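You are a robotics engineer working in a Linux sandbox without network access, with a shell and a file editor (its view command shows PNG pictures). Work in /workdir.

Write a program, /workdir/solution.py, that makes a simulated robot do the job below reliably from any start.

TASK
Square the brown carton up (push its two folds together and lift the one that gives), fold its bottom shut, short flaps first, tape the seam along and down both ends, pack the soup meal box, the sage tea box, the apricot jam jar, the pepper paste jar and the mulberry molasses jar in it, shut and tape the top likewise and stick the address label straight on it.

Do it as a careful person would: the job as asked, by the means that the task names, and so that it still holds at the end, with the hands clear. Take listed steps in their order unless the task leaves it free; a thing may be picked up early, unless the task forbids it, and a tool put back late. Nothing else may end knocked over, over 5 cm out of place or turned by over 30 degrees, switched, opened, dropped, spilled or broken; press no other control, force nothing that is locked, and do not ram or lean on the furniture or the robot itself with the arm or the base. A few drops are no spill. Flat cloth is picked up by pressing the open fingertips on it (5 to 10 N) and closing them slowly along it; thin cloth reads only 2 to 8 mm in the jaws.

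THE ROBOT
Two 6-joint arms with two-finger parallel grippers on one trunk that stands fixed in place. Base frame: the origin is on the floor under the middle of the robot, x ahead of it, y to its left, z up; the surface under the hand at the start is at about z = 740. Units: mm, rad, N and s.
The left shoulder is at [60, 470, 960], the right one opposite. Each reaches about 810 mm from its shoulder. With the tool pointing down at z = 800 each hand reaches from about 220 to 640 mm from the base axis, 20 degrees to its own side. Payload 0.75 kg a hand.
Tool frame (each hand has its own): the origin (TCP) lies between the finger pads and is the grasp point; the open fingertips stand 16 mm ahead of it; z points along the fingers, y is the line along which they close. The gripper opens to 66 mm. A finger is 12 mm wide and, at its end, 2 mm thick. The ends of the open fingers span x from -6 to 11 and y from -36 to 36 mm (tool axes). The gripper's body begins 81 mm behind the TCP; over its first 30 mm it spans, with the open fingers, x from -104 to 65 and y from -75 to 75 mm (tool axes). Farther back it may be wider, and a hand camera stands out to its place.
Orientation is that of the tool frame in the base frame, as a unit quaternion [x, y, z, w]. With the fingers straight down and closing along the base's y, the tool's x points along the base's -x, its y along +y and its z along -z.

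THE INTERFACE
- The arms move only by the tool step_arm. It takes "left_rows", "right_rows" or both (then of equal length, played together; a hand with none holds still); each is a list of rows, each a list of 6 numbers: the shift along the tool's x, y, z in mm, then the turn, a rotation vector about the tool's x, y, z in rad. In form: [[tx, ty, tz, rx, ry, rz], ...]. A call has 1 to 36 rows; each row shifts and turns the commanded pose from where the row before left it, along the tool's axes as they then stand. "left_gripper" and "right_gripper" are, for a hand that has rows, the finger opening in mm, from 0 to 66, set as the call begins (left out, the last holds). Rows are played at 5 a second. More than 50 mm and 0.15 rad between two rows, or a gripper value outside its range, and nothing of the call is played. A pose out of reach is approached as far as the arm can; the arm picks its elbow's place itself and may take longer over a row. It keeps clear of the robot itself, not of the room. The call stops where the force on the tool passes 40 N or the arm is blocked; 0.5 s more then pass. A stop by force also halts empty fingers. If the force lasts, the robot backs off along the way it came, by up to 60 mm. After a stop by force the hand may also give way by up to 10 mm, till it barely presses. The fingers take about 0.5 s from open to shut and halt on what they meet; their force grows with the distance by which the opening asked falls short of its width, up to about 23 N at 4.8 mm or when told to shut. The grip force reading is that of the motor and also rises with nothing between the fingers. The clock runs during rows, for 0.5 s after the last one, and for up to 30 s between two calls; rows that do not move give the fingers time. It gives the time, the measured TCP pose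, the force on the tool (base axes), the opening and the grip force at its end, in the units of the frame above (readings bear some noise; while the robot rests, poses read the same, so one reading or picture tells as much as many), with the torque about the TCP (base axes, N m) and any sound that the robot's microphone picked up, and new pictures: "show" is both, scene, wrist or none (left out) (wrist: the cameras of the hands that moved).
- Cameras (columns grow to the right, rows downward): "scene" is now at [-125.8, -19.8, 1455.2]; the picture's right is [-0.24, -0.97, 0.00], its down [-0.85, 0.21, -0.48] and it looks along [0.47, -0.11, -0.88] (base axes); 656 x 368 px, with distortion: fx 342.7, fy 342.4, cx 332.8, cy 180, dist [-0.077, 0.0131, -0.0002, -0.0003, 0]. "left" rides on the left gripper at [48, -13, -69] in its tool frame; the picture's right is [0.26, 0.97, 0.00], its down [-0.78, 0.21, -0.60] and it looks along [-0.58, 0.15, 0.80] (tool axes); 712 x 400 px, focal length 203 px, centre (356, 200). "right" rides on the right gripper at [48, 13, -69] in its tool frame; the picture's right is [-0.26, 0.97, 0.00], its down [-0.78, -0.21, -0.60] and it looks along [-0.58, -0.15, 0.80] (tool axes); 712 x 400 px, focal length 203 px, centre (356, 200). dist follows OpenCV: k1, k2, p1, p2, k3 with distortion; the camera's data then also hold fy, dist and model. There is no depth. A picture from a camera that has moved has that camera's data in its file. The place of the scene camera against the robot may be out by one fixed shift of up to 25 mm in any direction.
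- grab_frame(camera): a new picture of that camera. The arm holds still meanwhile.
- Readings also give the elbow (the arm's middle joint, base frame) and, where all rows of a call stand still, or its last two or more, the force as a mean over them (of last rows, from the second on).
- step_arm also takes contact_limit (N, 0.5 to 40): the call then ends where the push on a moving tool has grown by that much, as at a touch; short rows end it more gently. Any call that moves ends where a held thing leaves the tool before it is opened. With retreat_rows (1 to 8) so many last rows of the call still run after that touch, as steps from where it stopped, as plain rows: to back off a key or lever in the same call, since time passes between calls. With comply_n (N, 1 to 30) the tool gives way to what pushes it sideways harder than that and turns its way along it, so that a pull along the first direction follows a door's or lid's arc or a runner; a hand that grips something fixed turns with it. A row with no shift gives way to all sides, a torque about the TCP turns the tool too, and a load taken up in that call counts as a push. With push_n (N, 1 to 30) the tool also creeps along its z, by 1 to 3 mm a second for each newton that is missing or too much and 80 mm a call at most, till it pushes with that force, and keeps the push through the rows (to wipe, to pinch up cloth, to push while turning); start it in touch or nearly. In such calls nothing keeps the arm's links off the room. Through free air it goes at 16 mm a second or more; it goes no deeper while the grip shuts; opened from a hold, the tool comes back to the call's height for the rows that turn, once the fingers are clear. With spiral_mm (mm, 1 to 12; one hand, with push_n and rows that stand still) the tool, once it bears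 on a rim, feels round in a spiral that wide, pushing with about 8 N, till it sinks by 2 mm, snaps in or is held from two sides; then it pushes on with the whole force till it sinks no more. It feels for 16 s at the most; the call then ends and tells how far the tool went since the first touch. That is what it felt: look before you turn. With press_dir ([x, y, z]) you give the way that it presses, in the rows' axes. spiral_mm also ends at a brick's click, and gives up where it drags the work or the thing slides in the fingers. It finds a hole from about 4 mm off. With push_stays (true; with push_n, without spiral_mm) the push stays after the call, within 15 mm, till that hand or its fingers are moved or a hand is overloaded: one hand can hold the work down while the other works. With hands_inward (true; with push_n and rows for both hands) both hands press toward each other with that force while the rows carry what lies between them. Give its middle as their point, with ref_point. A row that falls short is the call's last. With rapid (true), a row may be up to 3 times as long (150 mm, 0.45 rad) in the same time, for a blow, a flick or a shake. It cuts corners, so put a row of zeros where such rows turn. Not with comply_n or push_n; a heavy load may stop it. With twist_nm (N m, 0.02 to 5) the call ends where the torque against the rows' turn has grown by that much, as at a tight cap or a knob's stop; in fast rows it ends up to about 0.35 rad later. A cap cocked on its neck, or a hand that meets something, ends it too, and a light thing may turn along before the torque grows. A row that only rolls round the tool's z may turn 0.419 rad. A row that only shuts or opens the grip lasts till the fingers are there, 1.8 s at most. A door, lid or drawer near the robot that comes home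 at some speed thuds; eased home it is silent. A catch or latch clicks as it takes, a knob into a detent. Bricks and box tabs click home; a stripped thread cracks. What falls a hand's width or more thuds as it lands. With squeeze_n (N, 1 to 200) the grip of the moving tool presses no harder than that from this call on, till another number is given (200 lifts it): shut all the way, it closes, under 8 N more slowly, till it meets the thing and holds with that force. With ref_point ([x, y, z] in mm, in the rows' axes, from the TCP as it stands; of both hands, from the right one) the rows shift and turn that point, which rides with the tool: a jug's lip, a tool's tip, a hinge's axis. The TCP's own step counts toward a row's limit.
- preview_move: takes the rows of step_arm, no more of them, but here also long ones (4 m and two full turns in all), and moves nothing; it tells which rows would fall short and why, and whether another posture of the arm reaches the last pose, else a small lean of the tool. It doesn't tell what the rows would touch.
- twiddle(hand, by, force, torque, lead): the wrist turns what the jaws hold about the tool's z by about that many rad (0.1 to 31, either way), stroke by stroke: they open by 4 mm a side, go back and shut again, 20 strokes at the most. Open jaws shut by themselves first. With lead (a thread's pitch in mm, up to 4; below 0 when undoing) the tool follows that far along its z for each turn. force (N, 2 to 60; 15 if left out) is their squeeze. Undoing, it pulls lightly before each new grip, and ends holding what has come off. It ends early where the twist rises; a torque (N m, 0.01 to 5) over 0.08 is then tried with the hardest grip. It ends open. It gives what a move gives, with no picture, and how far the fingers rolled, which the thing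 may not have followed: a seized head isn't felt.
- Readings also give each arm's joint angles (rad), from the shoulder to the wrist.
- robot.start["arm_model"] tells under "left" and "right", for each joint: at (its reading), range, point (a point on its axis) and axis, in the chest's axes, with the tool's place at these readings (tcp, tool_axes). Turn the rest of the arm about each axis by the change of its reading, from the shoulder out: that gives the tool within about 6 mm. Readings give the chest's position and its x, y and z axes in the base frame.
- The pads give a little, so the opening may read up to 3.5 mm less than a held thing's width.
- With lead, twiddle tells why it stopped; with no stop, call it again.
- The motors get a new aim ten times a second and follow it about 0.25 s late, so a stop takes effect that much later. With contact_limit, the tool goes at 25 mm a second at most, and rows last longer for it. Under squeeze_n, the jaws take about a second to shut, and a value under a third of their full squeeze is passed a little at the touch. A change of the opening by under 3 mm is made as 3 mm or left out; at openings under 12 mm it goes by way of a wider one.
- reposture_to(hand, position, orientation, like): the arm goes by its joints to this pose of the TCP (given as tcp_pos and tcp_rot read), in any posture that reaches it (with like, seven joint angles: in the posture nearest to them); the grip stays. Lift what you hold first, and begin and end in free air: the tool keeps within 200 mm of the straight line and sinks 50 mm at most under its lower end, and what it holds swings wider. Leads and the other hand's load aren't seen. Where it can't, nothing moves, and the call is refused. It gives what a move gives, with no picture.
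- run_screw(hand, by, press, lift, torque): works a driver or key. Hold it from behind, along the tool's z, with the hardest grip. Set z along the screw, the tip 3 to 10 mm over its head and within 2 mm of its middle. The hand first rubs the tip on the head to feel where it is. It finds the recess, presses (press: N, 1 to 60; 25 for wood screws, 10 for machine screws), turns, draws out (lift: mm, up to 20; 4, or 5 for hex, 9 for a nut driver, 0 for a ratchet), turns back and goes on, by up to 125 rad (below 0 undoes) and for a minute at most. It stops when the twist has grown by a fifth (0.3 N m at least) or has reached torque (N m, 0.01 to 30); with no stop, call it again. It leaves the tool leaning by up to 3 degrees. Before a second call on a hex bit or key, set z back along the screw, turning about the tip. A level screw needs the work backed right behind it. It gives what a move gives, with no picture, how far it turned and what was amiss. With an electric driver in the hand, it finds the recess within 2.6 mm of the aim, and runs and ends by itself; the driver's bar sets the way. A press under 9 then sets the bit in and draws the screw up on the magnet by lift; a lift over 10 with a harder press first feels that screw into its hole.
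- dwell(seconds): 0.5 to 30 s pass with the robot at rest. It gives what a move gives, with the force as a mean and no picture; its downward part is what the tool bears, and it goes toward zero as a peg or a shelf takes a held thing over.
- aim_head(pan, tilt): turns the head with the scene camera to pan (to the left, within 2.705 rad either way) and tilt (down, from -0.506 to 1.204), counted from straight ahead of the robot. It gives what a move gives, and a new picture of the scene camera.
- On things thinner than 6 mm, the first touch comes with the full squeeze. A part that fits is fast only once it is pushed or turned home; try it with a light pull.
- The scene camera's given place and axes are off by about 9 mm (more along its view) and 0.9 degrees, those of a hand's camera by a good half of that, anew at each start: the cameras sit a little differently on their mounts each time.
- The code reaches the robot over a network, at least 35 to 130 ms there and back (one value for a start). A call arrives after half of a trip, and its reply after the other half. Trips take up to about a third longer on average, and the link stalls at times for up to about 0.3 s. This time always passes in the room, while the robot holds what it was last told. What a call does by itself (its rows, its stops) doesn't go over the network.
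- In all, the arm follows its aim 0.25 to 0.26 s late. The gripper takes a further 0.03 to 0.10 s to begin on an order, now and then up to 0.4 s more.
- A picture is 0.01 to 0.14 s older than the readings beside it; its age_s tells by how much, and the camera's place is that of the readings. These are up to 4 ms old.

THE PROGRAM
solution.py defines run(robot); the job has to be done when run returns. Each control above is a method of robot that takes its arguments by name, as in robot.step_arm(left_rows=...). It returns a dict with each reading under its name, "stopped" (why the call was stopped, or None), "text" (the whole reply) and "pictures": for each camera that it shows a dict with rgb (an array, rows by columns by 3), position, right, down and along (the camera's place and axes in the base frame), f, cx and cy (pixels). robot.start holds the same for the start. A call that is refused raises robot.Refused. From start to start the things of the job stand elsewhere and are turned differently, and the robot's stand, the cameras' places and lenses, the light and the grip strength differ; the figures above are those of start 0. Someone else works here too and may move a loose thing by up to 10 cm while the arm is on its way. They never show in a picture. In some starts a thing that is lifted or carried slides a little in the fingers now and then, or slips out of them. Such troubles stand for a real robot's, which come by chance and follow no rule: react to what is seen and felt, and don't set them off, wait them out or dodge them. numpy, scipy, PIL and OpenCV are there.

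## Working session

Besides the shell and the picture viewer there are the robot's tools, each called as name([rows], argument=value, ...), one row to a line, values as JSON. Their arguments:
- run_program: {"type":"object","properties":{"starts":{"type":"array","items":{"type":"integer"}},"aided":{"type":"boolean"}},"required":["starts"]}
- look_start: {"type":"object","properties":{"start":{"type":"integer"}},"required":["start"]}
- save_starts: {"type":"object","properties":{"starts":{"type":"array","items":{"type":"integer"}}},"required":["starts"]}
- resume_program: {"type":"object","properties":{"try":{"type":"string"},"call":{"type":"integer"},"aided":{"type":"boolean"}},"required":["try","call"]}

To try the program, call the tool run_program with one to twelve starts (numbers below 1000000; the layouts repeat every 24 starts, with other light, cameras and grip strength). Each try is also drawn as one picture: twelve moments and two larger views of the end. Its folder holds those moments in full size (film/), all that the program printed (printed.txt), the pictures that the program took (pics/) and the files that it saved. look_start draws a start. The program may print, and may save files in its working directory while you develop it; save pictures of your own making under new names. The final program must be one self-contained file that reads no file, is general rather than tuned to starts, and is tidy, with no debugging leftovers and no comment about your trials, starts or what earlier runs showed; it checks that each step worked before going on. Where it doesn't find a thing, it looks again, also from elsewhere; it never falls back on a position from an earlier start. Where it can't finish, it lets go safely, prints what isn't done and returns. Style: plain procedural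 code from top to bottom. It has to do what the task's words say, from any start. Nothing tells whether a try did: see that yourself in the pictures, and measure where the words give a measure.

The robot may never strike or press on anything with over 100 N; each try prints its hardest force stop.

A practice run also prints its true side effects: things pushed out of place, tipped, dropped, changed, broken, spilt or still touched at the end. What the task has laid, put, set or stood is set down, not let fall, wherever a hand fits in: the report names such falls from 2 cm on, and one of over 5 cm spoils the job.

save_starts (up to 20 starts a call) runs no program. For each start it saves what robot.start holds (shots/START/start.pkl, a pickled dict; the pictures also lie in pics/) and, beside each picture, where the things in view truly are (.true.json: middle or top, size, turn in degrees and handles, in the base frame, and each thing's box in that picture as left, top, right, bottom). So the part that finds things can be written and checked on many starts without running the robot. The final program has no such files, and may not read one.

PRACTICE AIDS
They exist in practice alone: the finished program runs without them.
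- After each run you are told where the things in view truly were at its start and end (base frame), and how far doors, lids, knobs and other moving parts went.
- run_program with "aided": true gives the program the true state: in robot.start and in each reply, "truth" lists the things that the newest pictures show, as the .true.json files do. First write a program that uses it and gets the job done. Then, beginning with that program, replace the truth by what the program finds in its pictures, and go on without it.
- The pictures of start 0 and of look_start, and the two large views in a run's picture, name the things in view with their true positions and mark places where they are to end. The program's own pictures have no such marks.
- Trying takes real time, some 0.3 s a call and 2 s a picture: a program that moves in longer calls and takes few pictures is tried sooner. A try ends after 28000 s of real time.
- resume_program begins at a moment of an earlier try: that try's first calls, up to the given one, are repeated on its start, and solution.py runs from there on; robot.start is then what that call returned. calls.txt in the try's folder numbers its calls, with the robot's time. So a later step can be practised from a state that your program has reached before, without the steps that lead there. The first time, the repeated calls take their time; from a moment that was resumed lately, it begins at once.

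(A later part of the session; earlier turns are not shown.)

```bash
cd /workdir; ls; wc -l src/*.py dev/*.py; cat solution.py; cat src/a_base.py
```

```text
dev
dry.py
lg
m
mont.py
pics
runs
shots
solution.py
src
start0
tmp
z
  385 src/a_base.py
  216 src/b_see.py
  192 src/c_survey.py
  151 src/d_goods.py
   81 src/e_erect.py
   17 src/z_run.py
   56 dev/edge.py
  111 dev/harness.py
  140 dev/job.py
   47 dev/kin.py
   25 dev/lay.py
  169 dev/mot.py
   21 dev/survey0.py
   33 dev/vis.py
 1644 total
import sys; sys.path.insert(0,'/workdir/dev')
from harness import *
def run(robot):
    begin(robot); steps(square_up)
"""Square up a flat carton, tape its bottom, pack it, tape its top and label it.

Units are mm and N; angles are in degrees, except for joints and rows. A pose is a pair of
position and rotation matrix in the base frame. The joint readings are calibrated against the
cameras first, and all poses in this file are true poses.
"""
import itertools
import re
from types import SimpleNamespace

import cv2
import numpy as np
from scipy.spatial.transform import Rotation

SIDE = {'left': 1, 'right': -1}
TABLE = 740

UPPER_ARM, FOREARM, HAND, CRANK = 305.9, 300.0, 199.7, 0.1974
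JOINT_RANGE = np.array([[-3.054, 3.054], [-1.815, 1.222], [0.035, 3.106],
                        [-3.054, 3.054], [-1.832, 2.199], [-3.054, 3.054]])
STIFFNESS = np.array([85, 230, 190, 45, 120, 20.0])  # N m per rad
# How far the joints sag for each metre of the wrist's and the tool's lever, and how far they trail unloaded (rad).
WRIST_SAG = np.array([0, 0.0354, 0.0246, 0, 0, 0])
TOOL_SAG = np.array([0, 0.0106, 0.0026, 0.044, 0.033, 0])
PLAY = np.array([0.005, 0.0032, 0.0055, 0.0031, 0.0021, 0.0069])
TIP = 0, 0, 16
NO_LOAD = 0, (0, 0, 0)  # a weight, and where it hangs in the tool

state = SimpleNamespace()


class Trouble(Exception):
    """A step did not work."""


# ---------------------------------------------------------------- geometry

def vec(*values):
    return np.array(values, float)


def unit(v):
    return v / np.linalg.norm(v, axis=-1, keepdims=True)


def sin(angle):
    return np.sin(np.radians(angle))


def cos(angle):
    return np.cos(np.radians(angle))


def heading(v):
    return np.degrees(np.arctan2(v[1], v[0]))


def wrap(angle, period=360):
    return (angle + period / 2) % period - period / 2


def rot_x(angle):
    c, s = cos(angle), sin(angle)
    return np.array([[1, 0, 0], [0, c, -s], [0, s, c]])


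def rot_y(angle):
    c, s = cos(angle), sin(angle)
    return np.array([[c, 0, s], [0, 1, 0], [-s, 0, c]])


def rot_z(angle):
    c, s = cos(angle), sin(angle)
    return np.array([[c, -s, 0], [s, c, 0], [0, 0, 1]])


def turn_of(matrix):
    return Rotation.from_matrix(matrix).as_rotvec()


def matrix_of(turn):
    return Rotation.from_rotvec(turn).as_matrix()


def facing(yaw, pitch=0, roll=0):
    """Tool axes whose fingers lean from straight down toward yaw; unrolled, the camera is below."""
    return rot_z(yaw) @ rot_y(180 - pitch) @ rot_z(roll)


def tip_at(point, axes, tip=TIP):
    """The pose that has the fingertips, or another place of the tool, at a point."""
    return point - axes @ tip, axes


def shifted(pose, by):
    return pose[0] + by, pose[1]


def raised(pose, height):
    return shifted(pose, vec(0, 0, height))


def backed(pose, by):
    return shifted(pose, -by * pose[1][:, 2])


def between(a, b, part):
    return a[0] + part * (b[0] - a[0]), a[1] @ matrix_of(part * turn_of(a[1].T @ b[1]))


# ---------------------------------------------------------------- the arms

def shoulder(hand):
    return vec(60, 470 * SIDE[hand], 960)


def forward(hand, joints):
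    """The tool's pose at these joint angles."""
    q = np.degrees(joints + vec(0, CRANK, -CRANK, 0, 0, 0))
    mirror = -SIDE[hand]
    upper = rot_z(mirror * q[0]) @ rot_y(q[1])
    fore = upper @ rot_y(q[2])
    axes = fore @ rot_z(mirror * q[3]) @ rot_y(q[4]) @ rot_z(mirror * q[5])
    return shoulder(hand) + UPPER_ARM * upper[:, 2] + FOREARM * fore[:, 2] + HAND * axes[:, 2], axes


def inverse(hand, pose, near=None):
    """Joint angles for a pose, with the wrist's posture nearest to near; None if out of reach."""
    wrist = pose[0] - HAND * pose[1][:, 2] - shoulder(hand)
    reach = np.linalg.norm(wrist)
    if not 60 < reach < UPPER_ARM + FOREARM - 1:
        return None
    pan = np.arctan2(wrist[1], wrist[0])
    tilt = np.arccos(wrist[2] / reach)
    tilt -= np.arccos((UPPER_ARM ** 2 + reach ** 2 - FOREARM ** 2) / (2 * UPPER_ARM * reach))
    bend = np.arccos((reach ** 2 - UPPER_ARM ** 2 - FOREARM ** 2) / (2 * UPPER_ARM * FOREARM))
    m = (rot_z(np.degrees(pan)) @ rot_y(np.degrees(tilt + bend))).T @ pose[1]
    a, b, c = np.arctan2(m[1, 2], m[0, 2]), np.arccos(np.clip(m[2, 2], -1, 1)), np.arctan2(m[2, 1], -m[2, 0])
    mirror = vec(-1, 1, 1, -1, 1, -1) if hand == 'left' else 1
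    plain = vec(pan, tilt - CRANK, bend + CRANK, a, b, c) * mirror
    flipped = wrap(vec(pan, tilt - CRANK, bend + CRANK, a + np.pi, -b, c + np.pi), 2 * np.pi) * mirror
    if near is None or np.abs(plain - near).sum() < np.abs(flipped - near).sum():
        return plain
    return flipped


def joint_room(joints):
    """How far the nearest joint is from its stop."""
    if joints is None:
        return -1
    return min((joints - JOINT_RANGE[:, 0]).min(), (JOINT_RANGE[:, 1] - joints).min())


def reachable(hand, poses, near=None, room=0.1):
    """Whether the arm can follow these poses without a jump and with something to spare."""
    for k, pose in enumerate(poses):
        joints = inverse(hand, pose, near)
        if joints is None or joint_room(joints - state.errors[hand][:6]) < room or joints[2] < 0.35 + room:
            return False
        if k and np.abs(joints - near).max() > 1:
            return False
        near = joints
    return True


def joint_readings(hand):
    return np.delete(state.reply[hand + '_joint angles'], 2)


def joints_now(hand):
    return joint_readings(hand) + state.errors[hand][:6]


def pose_now(hand):
    return forward(hand, joints_now(hand))


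def pose_reading(hand):
    return vec(*state.reply[hand + '_tcp_pos']), Rotation.from_quat(state.reply[hand + '_tcp_rot']).as_matrix()


def opening(hand):
    return state.reply[hand + '_gripper_width']


def levers(hand, joints, *points):
    """How points that ride with the tool move with each joint, in m per rad."""
    def places(trial):
        position, axes = forward(hand, trial)
        return position + np.array(points) @ axes.T

    return (np.array([places(joints + 1e-5 * axis) for axis in np.eye(6)]) - places(joints)).swapaxes(0, 1) / 1e-2


def pressing(hand, pose, force, point=TIP):
    """The aim under which the soft arm, standing at pose, exerts a force at a point of the tool."""
    joints = inverse(hand, pose, joints_now(hand))
    if joints is None:
        raise Trouble(f'a place is out of the {hand} arm\'s reach')
    return forward(hand, joints + levers(hand, joints, point)[0] @ force / STIFFNESS)


def order_for(hand, joints, senses):
    """The joint readings to ask for so that the joints, turning in these senses, get to these true angles."""
    tool, wrist, load = levers(hand, joints, (0, 0, 0), (0, 0, -HAND), state.load[hand][1])[..., 2]
    sag = -(TOOL_SAG * tool + WRIST_SAG * wrist + state.load[hand][0] * load / STIFFNESS)
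    return joints - state.errors[hand][:6] + state.trim[hand] - sag + senses * (PLAY + 0.45 * np.abs(sag))


# ---------------------------------------------------------------- keeping clear

def hull(pose, width=66):
    """Points on the outside of a hand."""
    half = width / 2
    points = [(x * (6 + 24 * t), y * (half + 3 + 29 * t), 16 - 82 * t)
              for t in np.linspace(0, 1, 5) for x in (-1, 0, 1) for y in (-1, 1)]
    points += itertools.product((-22, 22), range(-75, 76, 25), (-81, -110))
    points += [(x, y, z) for x, z in ((45, -66), (68, -78), (72, -105)) for y in (-35, 0, 35)]
    points += itertools.product((-60, -104), (-15, 15), (-86, -125))
    points += itertools.product((-40, 40), (-40, 40), (-150, -200, -240))
    return pose[0] + np.array(points) @ pose[1].T


def block(middle, yaw, half, top):
    """An upright block on the table."""
    return SimpleNamespace(middle=vec(*middle[:2], 0), yaw=yaw, half=vec(*half), top=top)


def beside(points, thing):
    """How far points lie from a block, seen from above."""
    return (np.abs((points - thing.middle) @ rot_z(thing.yaw))[..., :2] - thing.half).max(-1)


def clearance(points, but=()):
    """The least distance of these points from the known things."""
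    least = np.inf
    for name, thing in state.things.items():
        if name not in but:
            least = min(least, np.maximum(beside(points, thing), points[:, 2] - thing.top).min())
    return least


# ---------------------------------------------------------------- moving

def call(control, **arguments):
    reply = getattr(state.robot, control)(**arguments)
    if 'time_s' in reply:
        state.reply = reply
    return reply


def lay_out(ways, step, turn):
    """Cut the ways of both hands into poses that lie one row apart."""
    paths = {hand: [state.aim[hand]] for hand in ways}
    for ends in zip(*ways.values()):
        legs = [(paths[hand][-1], end) for hand, end in zip(ways, ends)]
        rows = max(max(np.linalg.norm(b[0] - a[0]) / step, np.linalg.norm(turn_of(a[1].T @ b[1])) / turn)
                   for a, b in legs)
        for hand, (a, b) in zip(ways, legs):
            paths[hand] += [between(a, b, part) for part in np.linspace(0, 1, int(rows) + 2)[1:]]
    return paths


def orders_for(hand, path):
    """For each pose of a path: the pose to ask for, and the senses in which the joints turn there."""
    joints, orders = inverse(hand, path[0], joints_now(hand)), [(state.order[hand], state.senses[hand])]
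    for pose in path[1:]:
        before, joints = joints, inverse(hand, pose, joints)
        if joints is None or joint_room(joints - state.errors[hand][:6]) < 0.02:
            raise Trouble(f'a place is out of the {hand} arm\'s reach')
        senses = np.clip(orders[-1][1] + (joints - (joints if before is None else before)) / 0.002, -1, 1)
        orders.append((forward(hand, order_for(hand, joints, senses)), senses))
    return orders


def move(ways, step=30, turn=0.09, wait=0, grip=None, **options):
    """Move hands through poses ({hand: pose or list of poses}); tells why it stopped, if it did."""
    ways = {hand: [way] if isinstance(way, tuple) else list(way) for hand, way in ways.items()}
    paths = {hand: path + path[-1:] * wait for hand, path in lay_out(ways, step, turn).items()}
    orders = {hand: orders_for(hand, path) for hand, path in paths.items()}
    for hand in ways if grip is not None else ():
        options[hand + '_gripper'] = grip[hand] if isinstance(grip, dict) else grip
    count = len(next(iter(paths.values()))) - 1
    for first in range(0, count, 36):
        last = min(first + 36, count)
        for hand in ways:
            options[hand + '_rows'] = [np.r_[a[1].T @ (b[0] - a[0]), turn_of(a[1].T @ b[1])].tolist()
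                                       for (a, _), (b, _) in itertools.pairwise(orders[hand][first:last + 1])]
        leads = {hand: state.order[hand][0] - pose_reading(hand)[0] for hand in ways}
        reply = call('step_arm', **options)
        for hand in ways:
            state.aim[hand], (state.order[hand], state.senses[hand]) = paths[hand][last], orders[hand][last]
            if reply['stopped']:
                note_stop(hand, orders[hand][first:last + 1], leads[hand], reply)
        if reply['stopped']:
            return reply['stopped']
    return None


def note_stop(hand, orders, lead, reply):
    """Work out where the robot's command, which began a call with this lead on the tool, lies after a stop."""
    state.aim[hand], state.order[hand] = pose_now(hand), pose_reading(hand)
    row = re.search(r'in row (\d+)', reply['text'])
    if row:
        k = min(int(row.group(1)), len(orders) - 1)
        (a, _), (b, state.senses[hand]) = orders[k - 1], orders[k]
        if 'on the row\'s line' in reply['text']:
            along = b[0] - a[0]
            state.order[hand] = between(a, b, (pose_reading(hand)[0] + lead - a[0]) @ along / max(along @ along, 1e-6))


def go(hand, way, **options):
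    return move({hand: way}, **options)


def nudge(hand, by, **options):
    return go(hand, shifted(state.aim[hand], vec(*by)), **options)


def set_grip(hand, width, **options):
    return go(hand, state.aim[hand], grip=width, wait=3, **options)


def touch_down(hand, pose, force=6):
    """Lower a hand onto what lies under it at about this pose; tells how much higher that was."""
    go(hand, raised(pose, 22), step=15)
    settle(hand)
    go(hand, raised(pose, 12), step=4)
    if not go(hand, raised(pose, -25), step=3, contact_limit=force):
        raise Trouble(f'the {hand} hand found nothing to bear on')
    return pose_now(hand)[0][2] - pose[0][2]


def settle(hand, within=2):
    """In free air, work off what the arm still lags behind its aim."""
    for _ in range(3):
        if np.abs(state.aim[hand][0] - pose_now(hand)[0]).max() < within:
            break
        short = inverse(hand, state.aim[hand], joints_now(hand)) - joints_now(hand)
        state.trim[hand] = state.trim[hand] + np.clip(short, -0.02, 0.02) * (short * state.senses[hand] > 0)
        state.senses[hand] = np.where(np.abs(short) > 0.002, np.sign(short), state.senses[hand])
        go(hand, state.aim[hand], wait=1)


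def swing(hand, joints, halvings=3):
    """Go to these joint angles, all joints together."""
    state.trim[hand] = np.zeros(6)
    senses = np.sign(joints - joints_now(hand))
    order = np.clip(order_for(hand, joints, senses), *JOINT_RANGE.T)
    position, axes = forward(hand, order)
    try:
        call('reposture_to', hand=hand, position=position.tolist(), like=np.insert(order, 2, 0).tolist(),
             orientation=Rotation.from_matrix(axes).as_quat().tolist())
        state.aim[hand], state.order[hand], state.senses[hand] = forward(hand, joints), (position, axes), senses
    except state.robot.Refused:
        if not halvings:
            raise Trouble(f'the {hand} arm finds no way') from None
        swing(hand, (joints_now(hand) + joints) / 2, halvings - 1)
        swing(hand, joints, halvings - 1)


def travel(hand, pose, near=None):
    """Take an empty hand to a pose, over whatever stands in between."""
    start, end = joints_now(hand), inverse(hand, pose, near)
    if end is None or joint_room(end - state.errors[hand][:6]) < 0.01:
        raise Trouble(f'a place is out of the {hand} arm\'s reach')
    wanted = min(30, *(clearance(hull(forward(hand, joints))) - 5 for joints in (start, end)))
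    routes = [[start, end]]
    for lift in (0.15, 0.3, 0.5, 0.7):
        up = vec(0, -lift, 0, 0, 0, 0)
        routes += [[start, (start + end) / 2 + up, end], [start, start + up, end + up, end]]

    def room(route):
        return min(clearance(hull(forward(hand, a + part * (b - a))))
                   for a, b in itertools.pairwise(route) for part in np.linspace(0, 1, 16))

    route = next((route for route in routes if room(route) >= wanted), None) or max(routes, key=room)
    for joints in route[1:]:
        swing(hand, joints)


def park(*hands):
    """Take hands out of the scene camera's view of the table."""
    for hand in hands:
        travel(hand, (vec(230, 540 * SIDE[hand], 1080), facing(20 * SIDE[hand], 15)))
```

```bash
cd /workdir; cat src/e_erect.py src/z_run.py dev/harness.py; cat lg
```

```text
# ---------------------------------------------------------------- setting the carton up

def locate_flat_carton():
    for view in views_from_elsewhere():
        place = find_flat_carton(view)
        if place is not None:
            note_place('flat carton', place)
            return place
    raise Trouble('the flat carton is nowhere to be seen')


def drag_flat_carton():
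    """Slide the flat carton under two fingertips to where both hands have room at its folds."""
    gun = state.places['tape gun']
    goal = vec(max(320, gun[0] - 70), gun[1] + 433, 0)
    for _ in range(6):
        park('right')
        place = locate_flat_carton()
        if (np.abs(place - goal) < (15, 15, 5)).all():
            return

        def over(part, height=0):
            x, y, yaw = place + part * (goal - place)
            return tip_at(placed(vec(0, -75, TABLE + 12 + height), x, y, yaw), facing(90 + yaw))

        travel('right', over(0, 70))
        set_grip('right', 66)
        height = touch_down('right', over(0))
        pull = vec(*3 * unit(goal - place)[:2], -10)
        go('right', [pressing('right', over(part, height), pull) for part in np.linspace(0, 1, 8)], step=10, turn=0.04)
        go('right', raised(pose_now('right'), 70), step=15)
    raise Trouble('the flat carton cannot be slid into place')


def square_up(last=145):
    """Push the folds together, lift the right one and bend the walls past square, for they spring back."""
    place = locate_flat_carton()
    frame, lower_tip = rot_z(place[2]), (0, -33, 16)
    level = {hand: TABLE for hand in SIDE}

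    def pose(hand, y, z, push=0, down=0):
        axes, tip = (facing(-90, 35, -90), TIP) if hand == 'left' else (facing(90, 20, 90), lower_tip)
        at = tip_at(placed(vec(0, y, level[hand] + z), *place), frame @ axes, tip)
        return pressing(hand, at, frame @ vec(0, -SIDE[hand] * push, -down), tip)

    def slide(angle):
        return -np.interp(angle, (45, 90), (0, 55))

    def squeeze(angle):
        return np.interp(angle, (2, 8, 14, 30, 60, 95, 120), (12, 25, 25, 13, 6, 4, 0))

    def lifting(angle):
        below = np.interp(angle, (2, 10, 60), (13, 13, 23))
        y = -111 - 150 * cos(angle) - 2 * sin(angle) + below * cos(max(angle, 70)) / sin(max(angle, 70))
        down = np.interp(angle, (2, 5, 60, 90, 100, 125), (3, -2, 0, 18, 18, 10))
        return pose('right', slide(angle) + y, 8 + 150 * sin(angle) - below, squeeze(angle), down)

    def stopping(angle):
        return pose('left', slide(angle) + 113, 0, squeeze(angle), 5)

    for hand, y in (('left', 128), ('right', -280)):
        travel(hand, pose(hand, y, 70))
        set_grip(hand, 0 if hand == 'left' else 66)
        level[hand] += touch_down(hand, pose(hand, y, 0))
    move({'left': [pose('left', 113, 0, 0, 4), stopping(2)], 'right': [pose('right', -263, 0, 0, 4), lifting(2)]}, step=5)
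    look()
    for angles in ((5, 8, 11), (14, 20, 30, 40), (50, 60, 70), (80, 88, 95)):
        move({'left': map(stopping, angles), 'right': map(lifting, angles)}, step=7)
        look()
    go('left', [pose('left', slide(95) + 135, 6), pose('left', slide(95) + 200, 110)], step=15)
    park('left')
    for angles in ((105, 115), (125, 135, last)):
        go('right', map(lifting, angles), step=7)
        look()
    call('dwell', seconds=3)
    go('right', [raised(lifting(angle), 12) for angle in range(last - 10, 79, -10)], step=10)
    nudge('right', (0, -50, 50))
    park('right')
    look()


# ---------------------------------------------------------------- the job

def start_up(robot):
    state.robot, state.reply, state.places, state.gains = robot, robot.start, {}, {}
    state.things = {'unknown': block((450, 0), 0, (250, 900), TABLE + 80), 'stand': block((100, 0), 0, (100, 700), 835)}
    state.errors = {'scene': np.zeros(7), 'left': np.zeros(12), 'right': np.zeros(12)}
    state.aim, state.order, state.senses, state.trim, state.load = {}, {}, {}, {}, {}
    for hand in SIDE:
        state.aim[hand], state.order[hand], state.load[hand] = pose_now(hand), pose_reading(hand), NO_LOAD
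        state.senses[hand], state.trim[hand] = np.zeros(6), np.zeros(6)


def get_ready():
    park('left', 'right')
    call('aim_head', pan=-0.25, tilt=0.93)
"""development only: loads src/*.py as one module, logs, checkpoints"""
import sys,glob,os,pickle,json,types,time,traceback,re
import numpy as np, cv2
np.set_printoptions(precision=1,suppress=True,linewidth=220)
def build(): return ''.join(open(f).read() for f in sorted(glob.glob('/workdir/src/*.py')))
m=types.ModuleType('main'); sys.modules['main']=m
for f in sorted(glob.glob('/workdir/src/*.py')): exec(compile(open(f).read(),f,'exec'),m.__dict__)
from main import *
D=types.SimpleNamespace(marks=[],n=0,truth={},fresh=[],verbose=False,log=None)
def T(n): return D.truth[n]
def C(n): return vec(*D.truth[n]['centre'])
def tsum():
    out=[]
    for t in D.fresh:
        n=t['name'].replace('brown carton','C')
        if 'moves' in t:
            if abs(t['now'])>1.5: out.append(n[2:].replace('bottom flap','B').replace('top flap','T').replace(' ','').replace('wall','W').replace('front','f').replace('back','b').replace('left','l').replace('right','r')+'%d'%t['now'])
        elif n=='C': out.append('C%s y%d t%d'%([int(x) for x in t['centre']],t['yaw'],t['tilt']))
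    return ' '.join(sorted(out))
def say(*a):
    print(*a); D.log.write(' '.join(map(str,a))+'\n')
def note(*a): D.log.write(' '.join(map(str,a))+'\n')
class Proxy:
    def __init__(s,r): s.r=r; s.start=r.start; s.Refused=r.Refused
    def __getattr__(s,name):
        def f(**k):
            who=[x.name for x in traceback.extract_stack()[:-1] if '/src/' in x.filename and x.name not in('call','move','go','<lambda>')]
            D.n+=1
            try: r=getattr(s.r,name)(**k)
            except s.r.Refused as e: say('#%d REFUSED'%D.n,who,str(e)[:200]); raise
            if r.get('truth') is not None and r.get('pictures'):
                D.fresh=r['truth']; D.truth.update({t['name']:t for t in r['truth']})
            rd=r if 'time_s' in r else state.reply
            for c,p in (r.get('pictures') or {}).items():
                cv2.imwrite(f'im/{D.n:03d}{c[0]}.png',p['rgb'][:,:,::-1])
                pickle.dump(dict(data={a:b for a,b in p.items() if a!='rgb'},read={a:b for a,b in rd.items() if a not in('pictures','truth','arm_model')},truth=r.get('truth'),known=dict(D.truth),errors=state.errors,things=state.things,gains=state.gains),open(f'im/{D.n:03d}{c[0]}.pkl','wb'))
            line='#%d %s'%(D.n,'.'.join(who[-2:]) or name)
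            for h in SIDE:
                if h+'_rows' in k or k.get('hand')==h:
                    p=forward(h,np.delete(rd[h+'_joint angles'],2)+state.errors[h][:6])[0]
                    line+=' %s%s F%s w%.0f'%(h[0],p.round().astype(int),np.round(rd[h+'_ft_force']).astype(int),rd[h+'_gripper_width'])
            line+=''.join(' '+l for l in r['text'].split('\n') if l.startswith('heard'))
            if r.get('stopped'): line+=' STOP '+str(r['stopped'])[:70]
            if r.get('pictures'): line+=' '+tsum()
            odd=r.get('stopped') and 'as much as was asked' not in r['text']
            (say if odd or (D.verbose and name!='dwell') else note)(line)
            return r
        return f
def checkpoint(name):
    d={k:v for k,v in vars(state).items() if k not in('robot','reply')}
    pickle.dump(dict(state=d,n=D.n,truth=D.truth,t=state.reply['time_s'],q=np.r_[joint_readings('left'),joint_readings('right')]),open('st/%04d.pkl'%D.n,'wb'))
    note('== %s: call %d'%(name,D.n)); D.marks.append('%s %d'%(name,D.n))
def begin(robot,verbose=False):
    os.makedirs('im',exist_ok=True); os.makedirs('st',exist_ok=True); D.log=open('log.txt','w',buffering=1); D.verbose=verbose
    m.start_up(Proxy(robot)); D.n=0
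    D.truth={t['name']:t for t in robot.start.get('truth') or []}
    if robot.start['time_s']>0:
        q=np.r_[joint_readings('left'),joint_readings('right')]
        for f in sorted(glob.glob('/workdir/runs/*/st/*.pkl'),reverse=True):
            if int(f.split('/')[3][:3])<79: continue
            s=pickle.load(open(f,'rb'))
            if abs(s['t']-robot.start['time_s'])<0.6 and np.abs(s['q']-q).max()<0.01:
                vars(state).update(s['state']); D.n=s['n']; D.truth=s['truth']; return
        raise SystemExit('no checkpoint')
def steps(*fs):
    for f in fs:
        f,*a=f if isinstance(f,tuple) else (f,)
        t=time.process_time()
        try: f(*a)
        except Exception as e:
            say('FAILED',f.__name__,repr(e),[(x.name,x.lineno) for x in traceback.extract_tb(e.__traceback__)][1:]); checkpoint('failed'); look(); print(' | '.join(D.marks)); return False
        checkpoint(f.__name__)
    print(' | '.join(D.marks)); return True
def away():
    state.robot.r.aim_head(pan=2.6,tilt=-0.4)
def load(f):
    """offline: a saved picture as a view"""
    d=pickle.load(open(f[:-4]+'.pkl','rb')); name={'s':'scene','l':'left','r':'right'}[f[-5]]
    class R:
        def grab_frame(s,camera): return dict(d['read'],pictures={name:dict(d['data'],rgb=cv2.imread(f)[:,:,::-1])})
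        def dwell(s,**k): return d['read']
    state.robot=R(); state.reply=d['read']; state.errors=d['errors']; state.things=d['things']; D.truth=d['known']; D.fresh=d['truth'] or []
    if d.get('gains'): state.gains=dict(d['gains'])
    elif getattr(D,'dir',None)!=os.path.dirname(f): state.gains={}
    D.dir=os.path.dirname(f)
    return look(name)
def bgr(v): return np.uint8(np.clip(v.shot.rgb[:,:,::-1],0,255)).copy()
def sheet(ims,cols,scale=1,name='/workdir/tmp/m.png'):
    ims=[cv2.resize(i,None,fx=scale,fy=scale,interpolation=cv2.INTER_AREA if scale<1 else cv2.INTER_CUBIC) for i in ims]
    H,Wd=max(i.shape[0] for i in ims),max(i.shape[1] for i in ims); ims=[np.pad(i,((0,H-i.shape[0]),(0,Wd-i.shape[1]),(0,0))) for i in ims]
    ims+=[ims[0]*0]*(-len(ims)%cols); cv2.imwrite(name,np.vstack([np.hstack(ims[i:i+cols]) for i in range(0,len(ims),cols)]))
def dots(im,v,P,col=(0,255,255),s=1):
    for u in project(v,np.reshape(P,(-1,3)))*s:
        if 0<=u[0]<im.shape[1] and 0<=u[1]<im.shape[0]: im[int(u[1]),int(u[0])]=col
def pics(run,pat='*'): return sorted(glob.glob('/workdir/runs/%s/im/%s.png'%(run,pat)))
def terr():
    """errors of the noted places against the truth"""
    out=[]
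    for n,p in state.places.items():
        k={'flat carton':'brown carton','tape gun':'red tape gun','label':'address label'}.get(n,n)
        if k not in D.truth: continue
        t=T(k); c=vec(*(t['handles'][0] if 'gun' in k else t['centre'])); e=p[:2]-c[:2]
        a=wrap(p[2]-t['yaw']-(90 if n in('flat carton','label') else 0),180)
        out.append('%s(%.0f,%.0f%s)'%(n[:4],*e,'' if 'jar' in n else ',%.0f'%a))
    return ' '.join(out)

_move=m.move
def _logged(ways,**k):
    r=_move(ways,**k)
    note('      lag',*[(pose_now(h)[0]-state.aim[h][0]).round().astype(int) for h in ways]); return r
m.move=move=_logged
#!/bin/bash
# lg run [from-mark [to-mark]]: part of a run's log, lags joined to their lines
f=$(ls -d /workdir/runs/$1*|head -1)/log.txt
if [ -z "$2" ]; then cat $f; else sed -n "/== $2/,/== ${3:-zzzz}/p" $f; fi | sed -z 's/\n      lag/ lag/g; s/  */ /g; s/\[ /[/g; s/STOP stopped in row/STOP/g; s/ (\(left\|right\) hand): the force on the tool changed by as[a-z ]*/ touch /g; s/\n#[0-9]* [a-z_.<>]*look C/ => C/g' | grep -v "look$\|travel.swing\|set_grip\|settle" | sed 's/^\(#[0-9]*\) [a-z_]*\./\1 /' | cut -c1-${W:-190}
```

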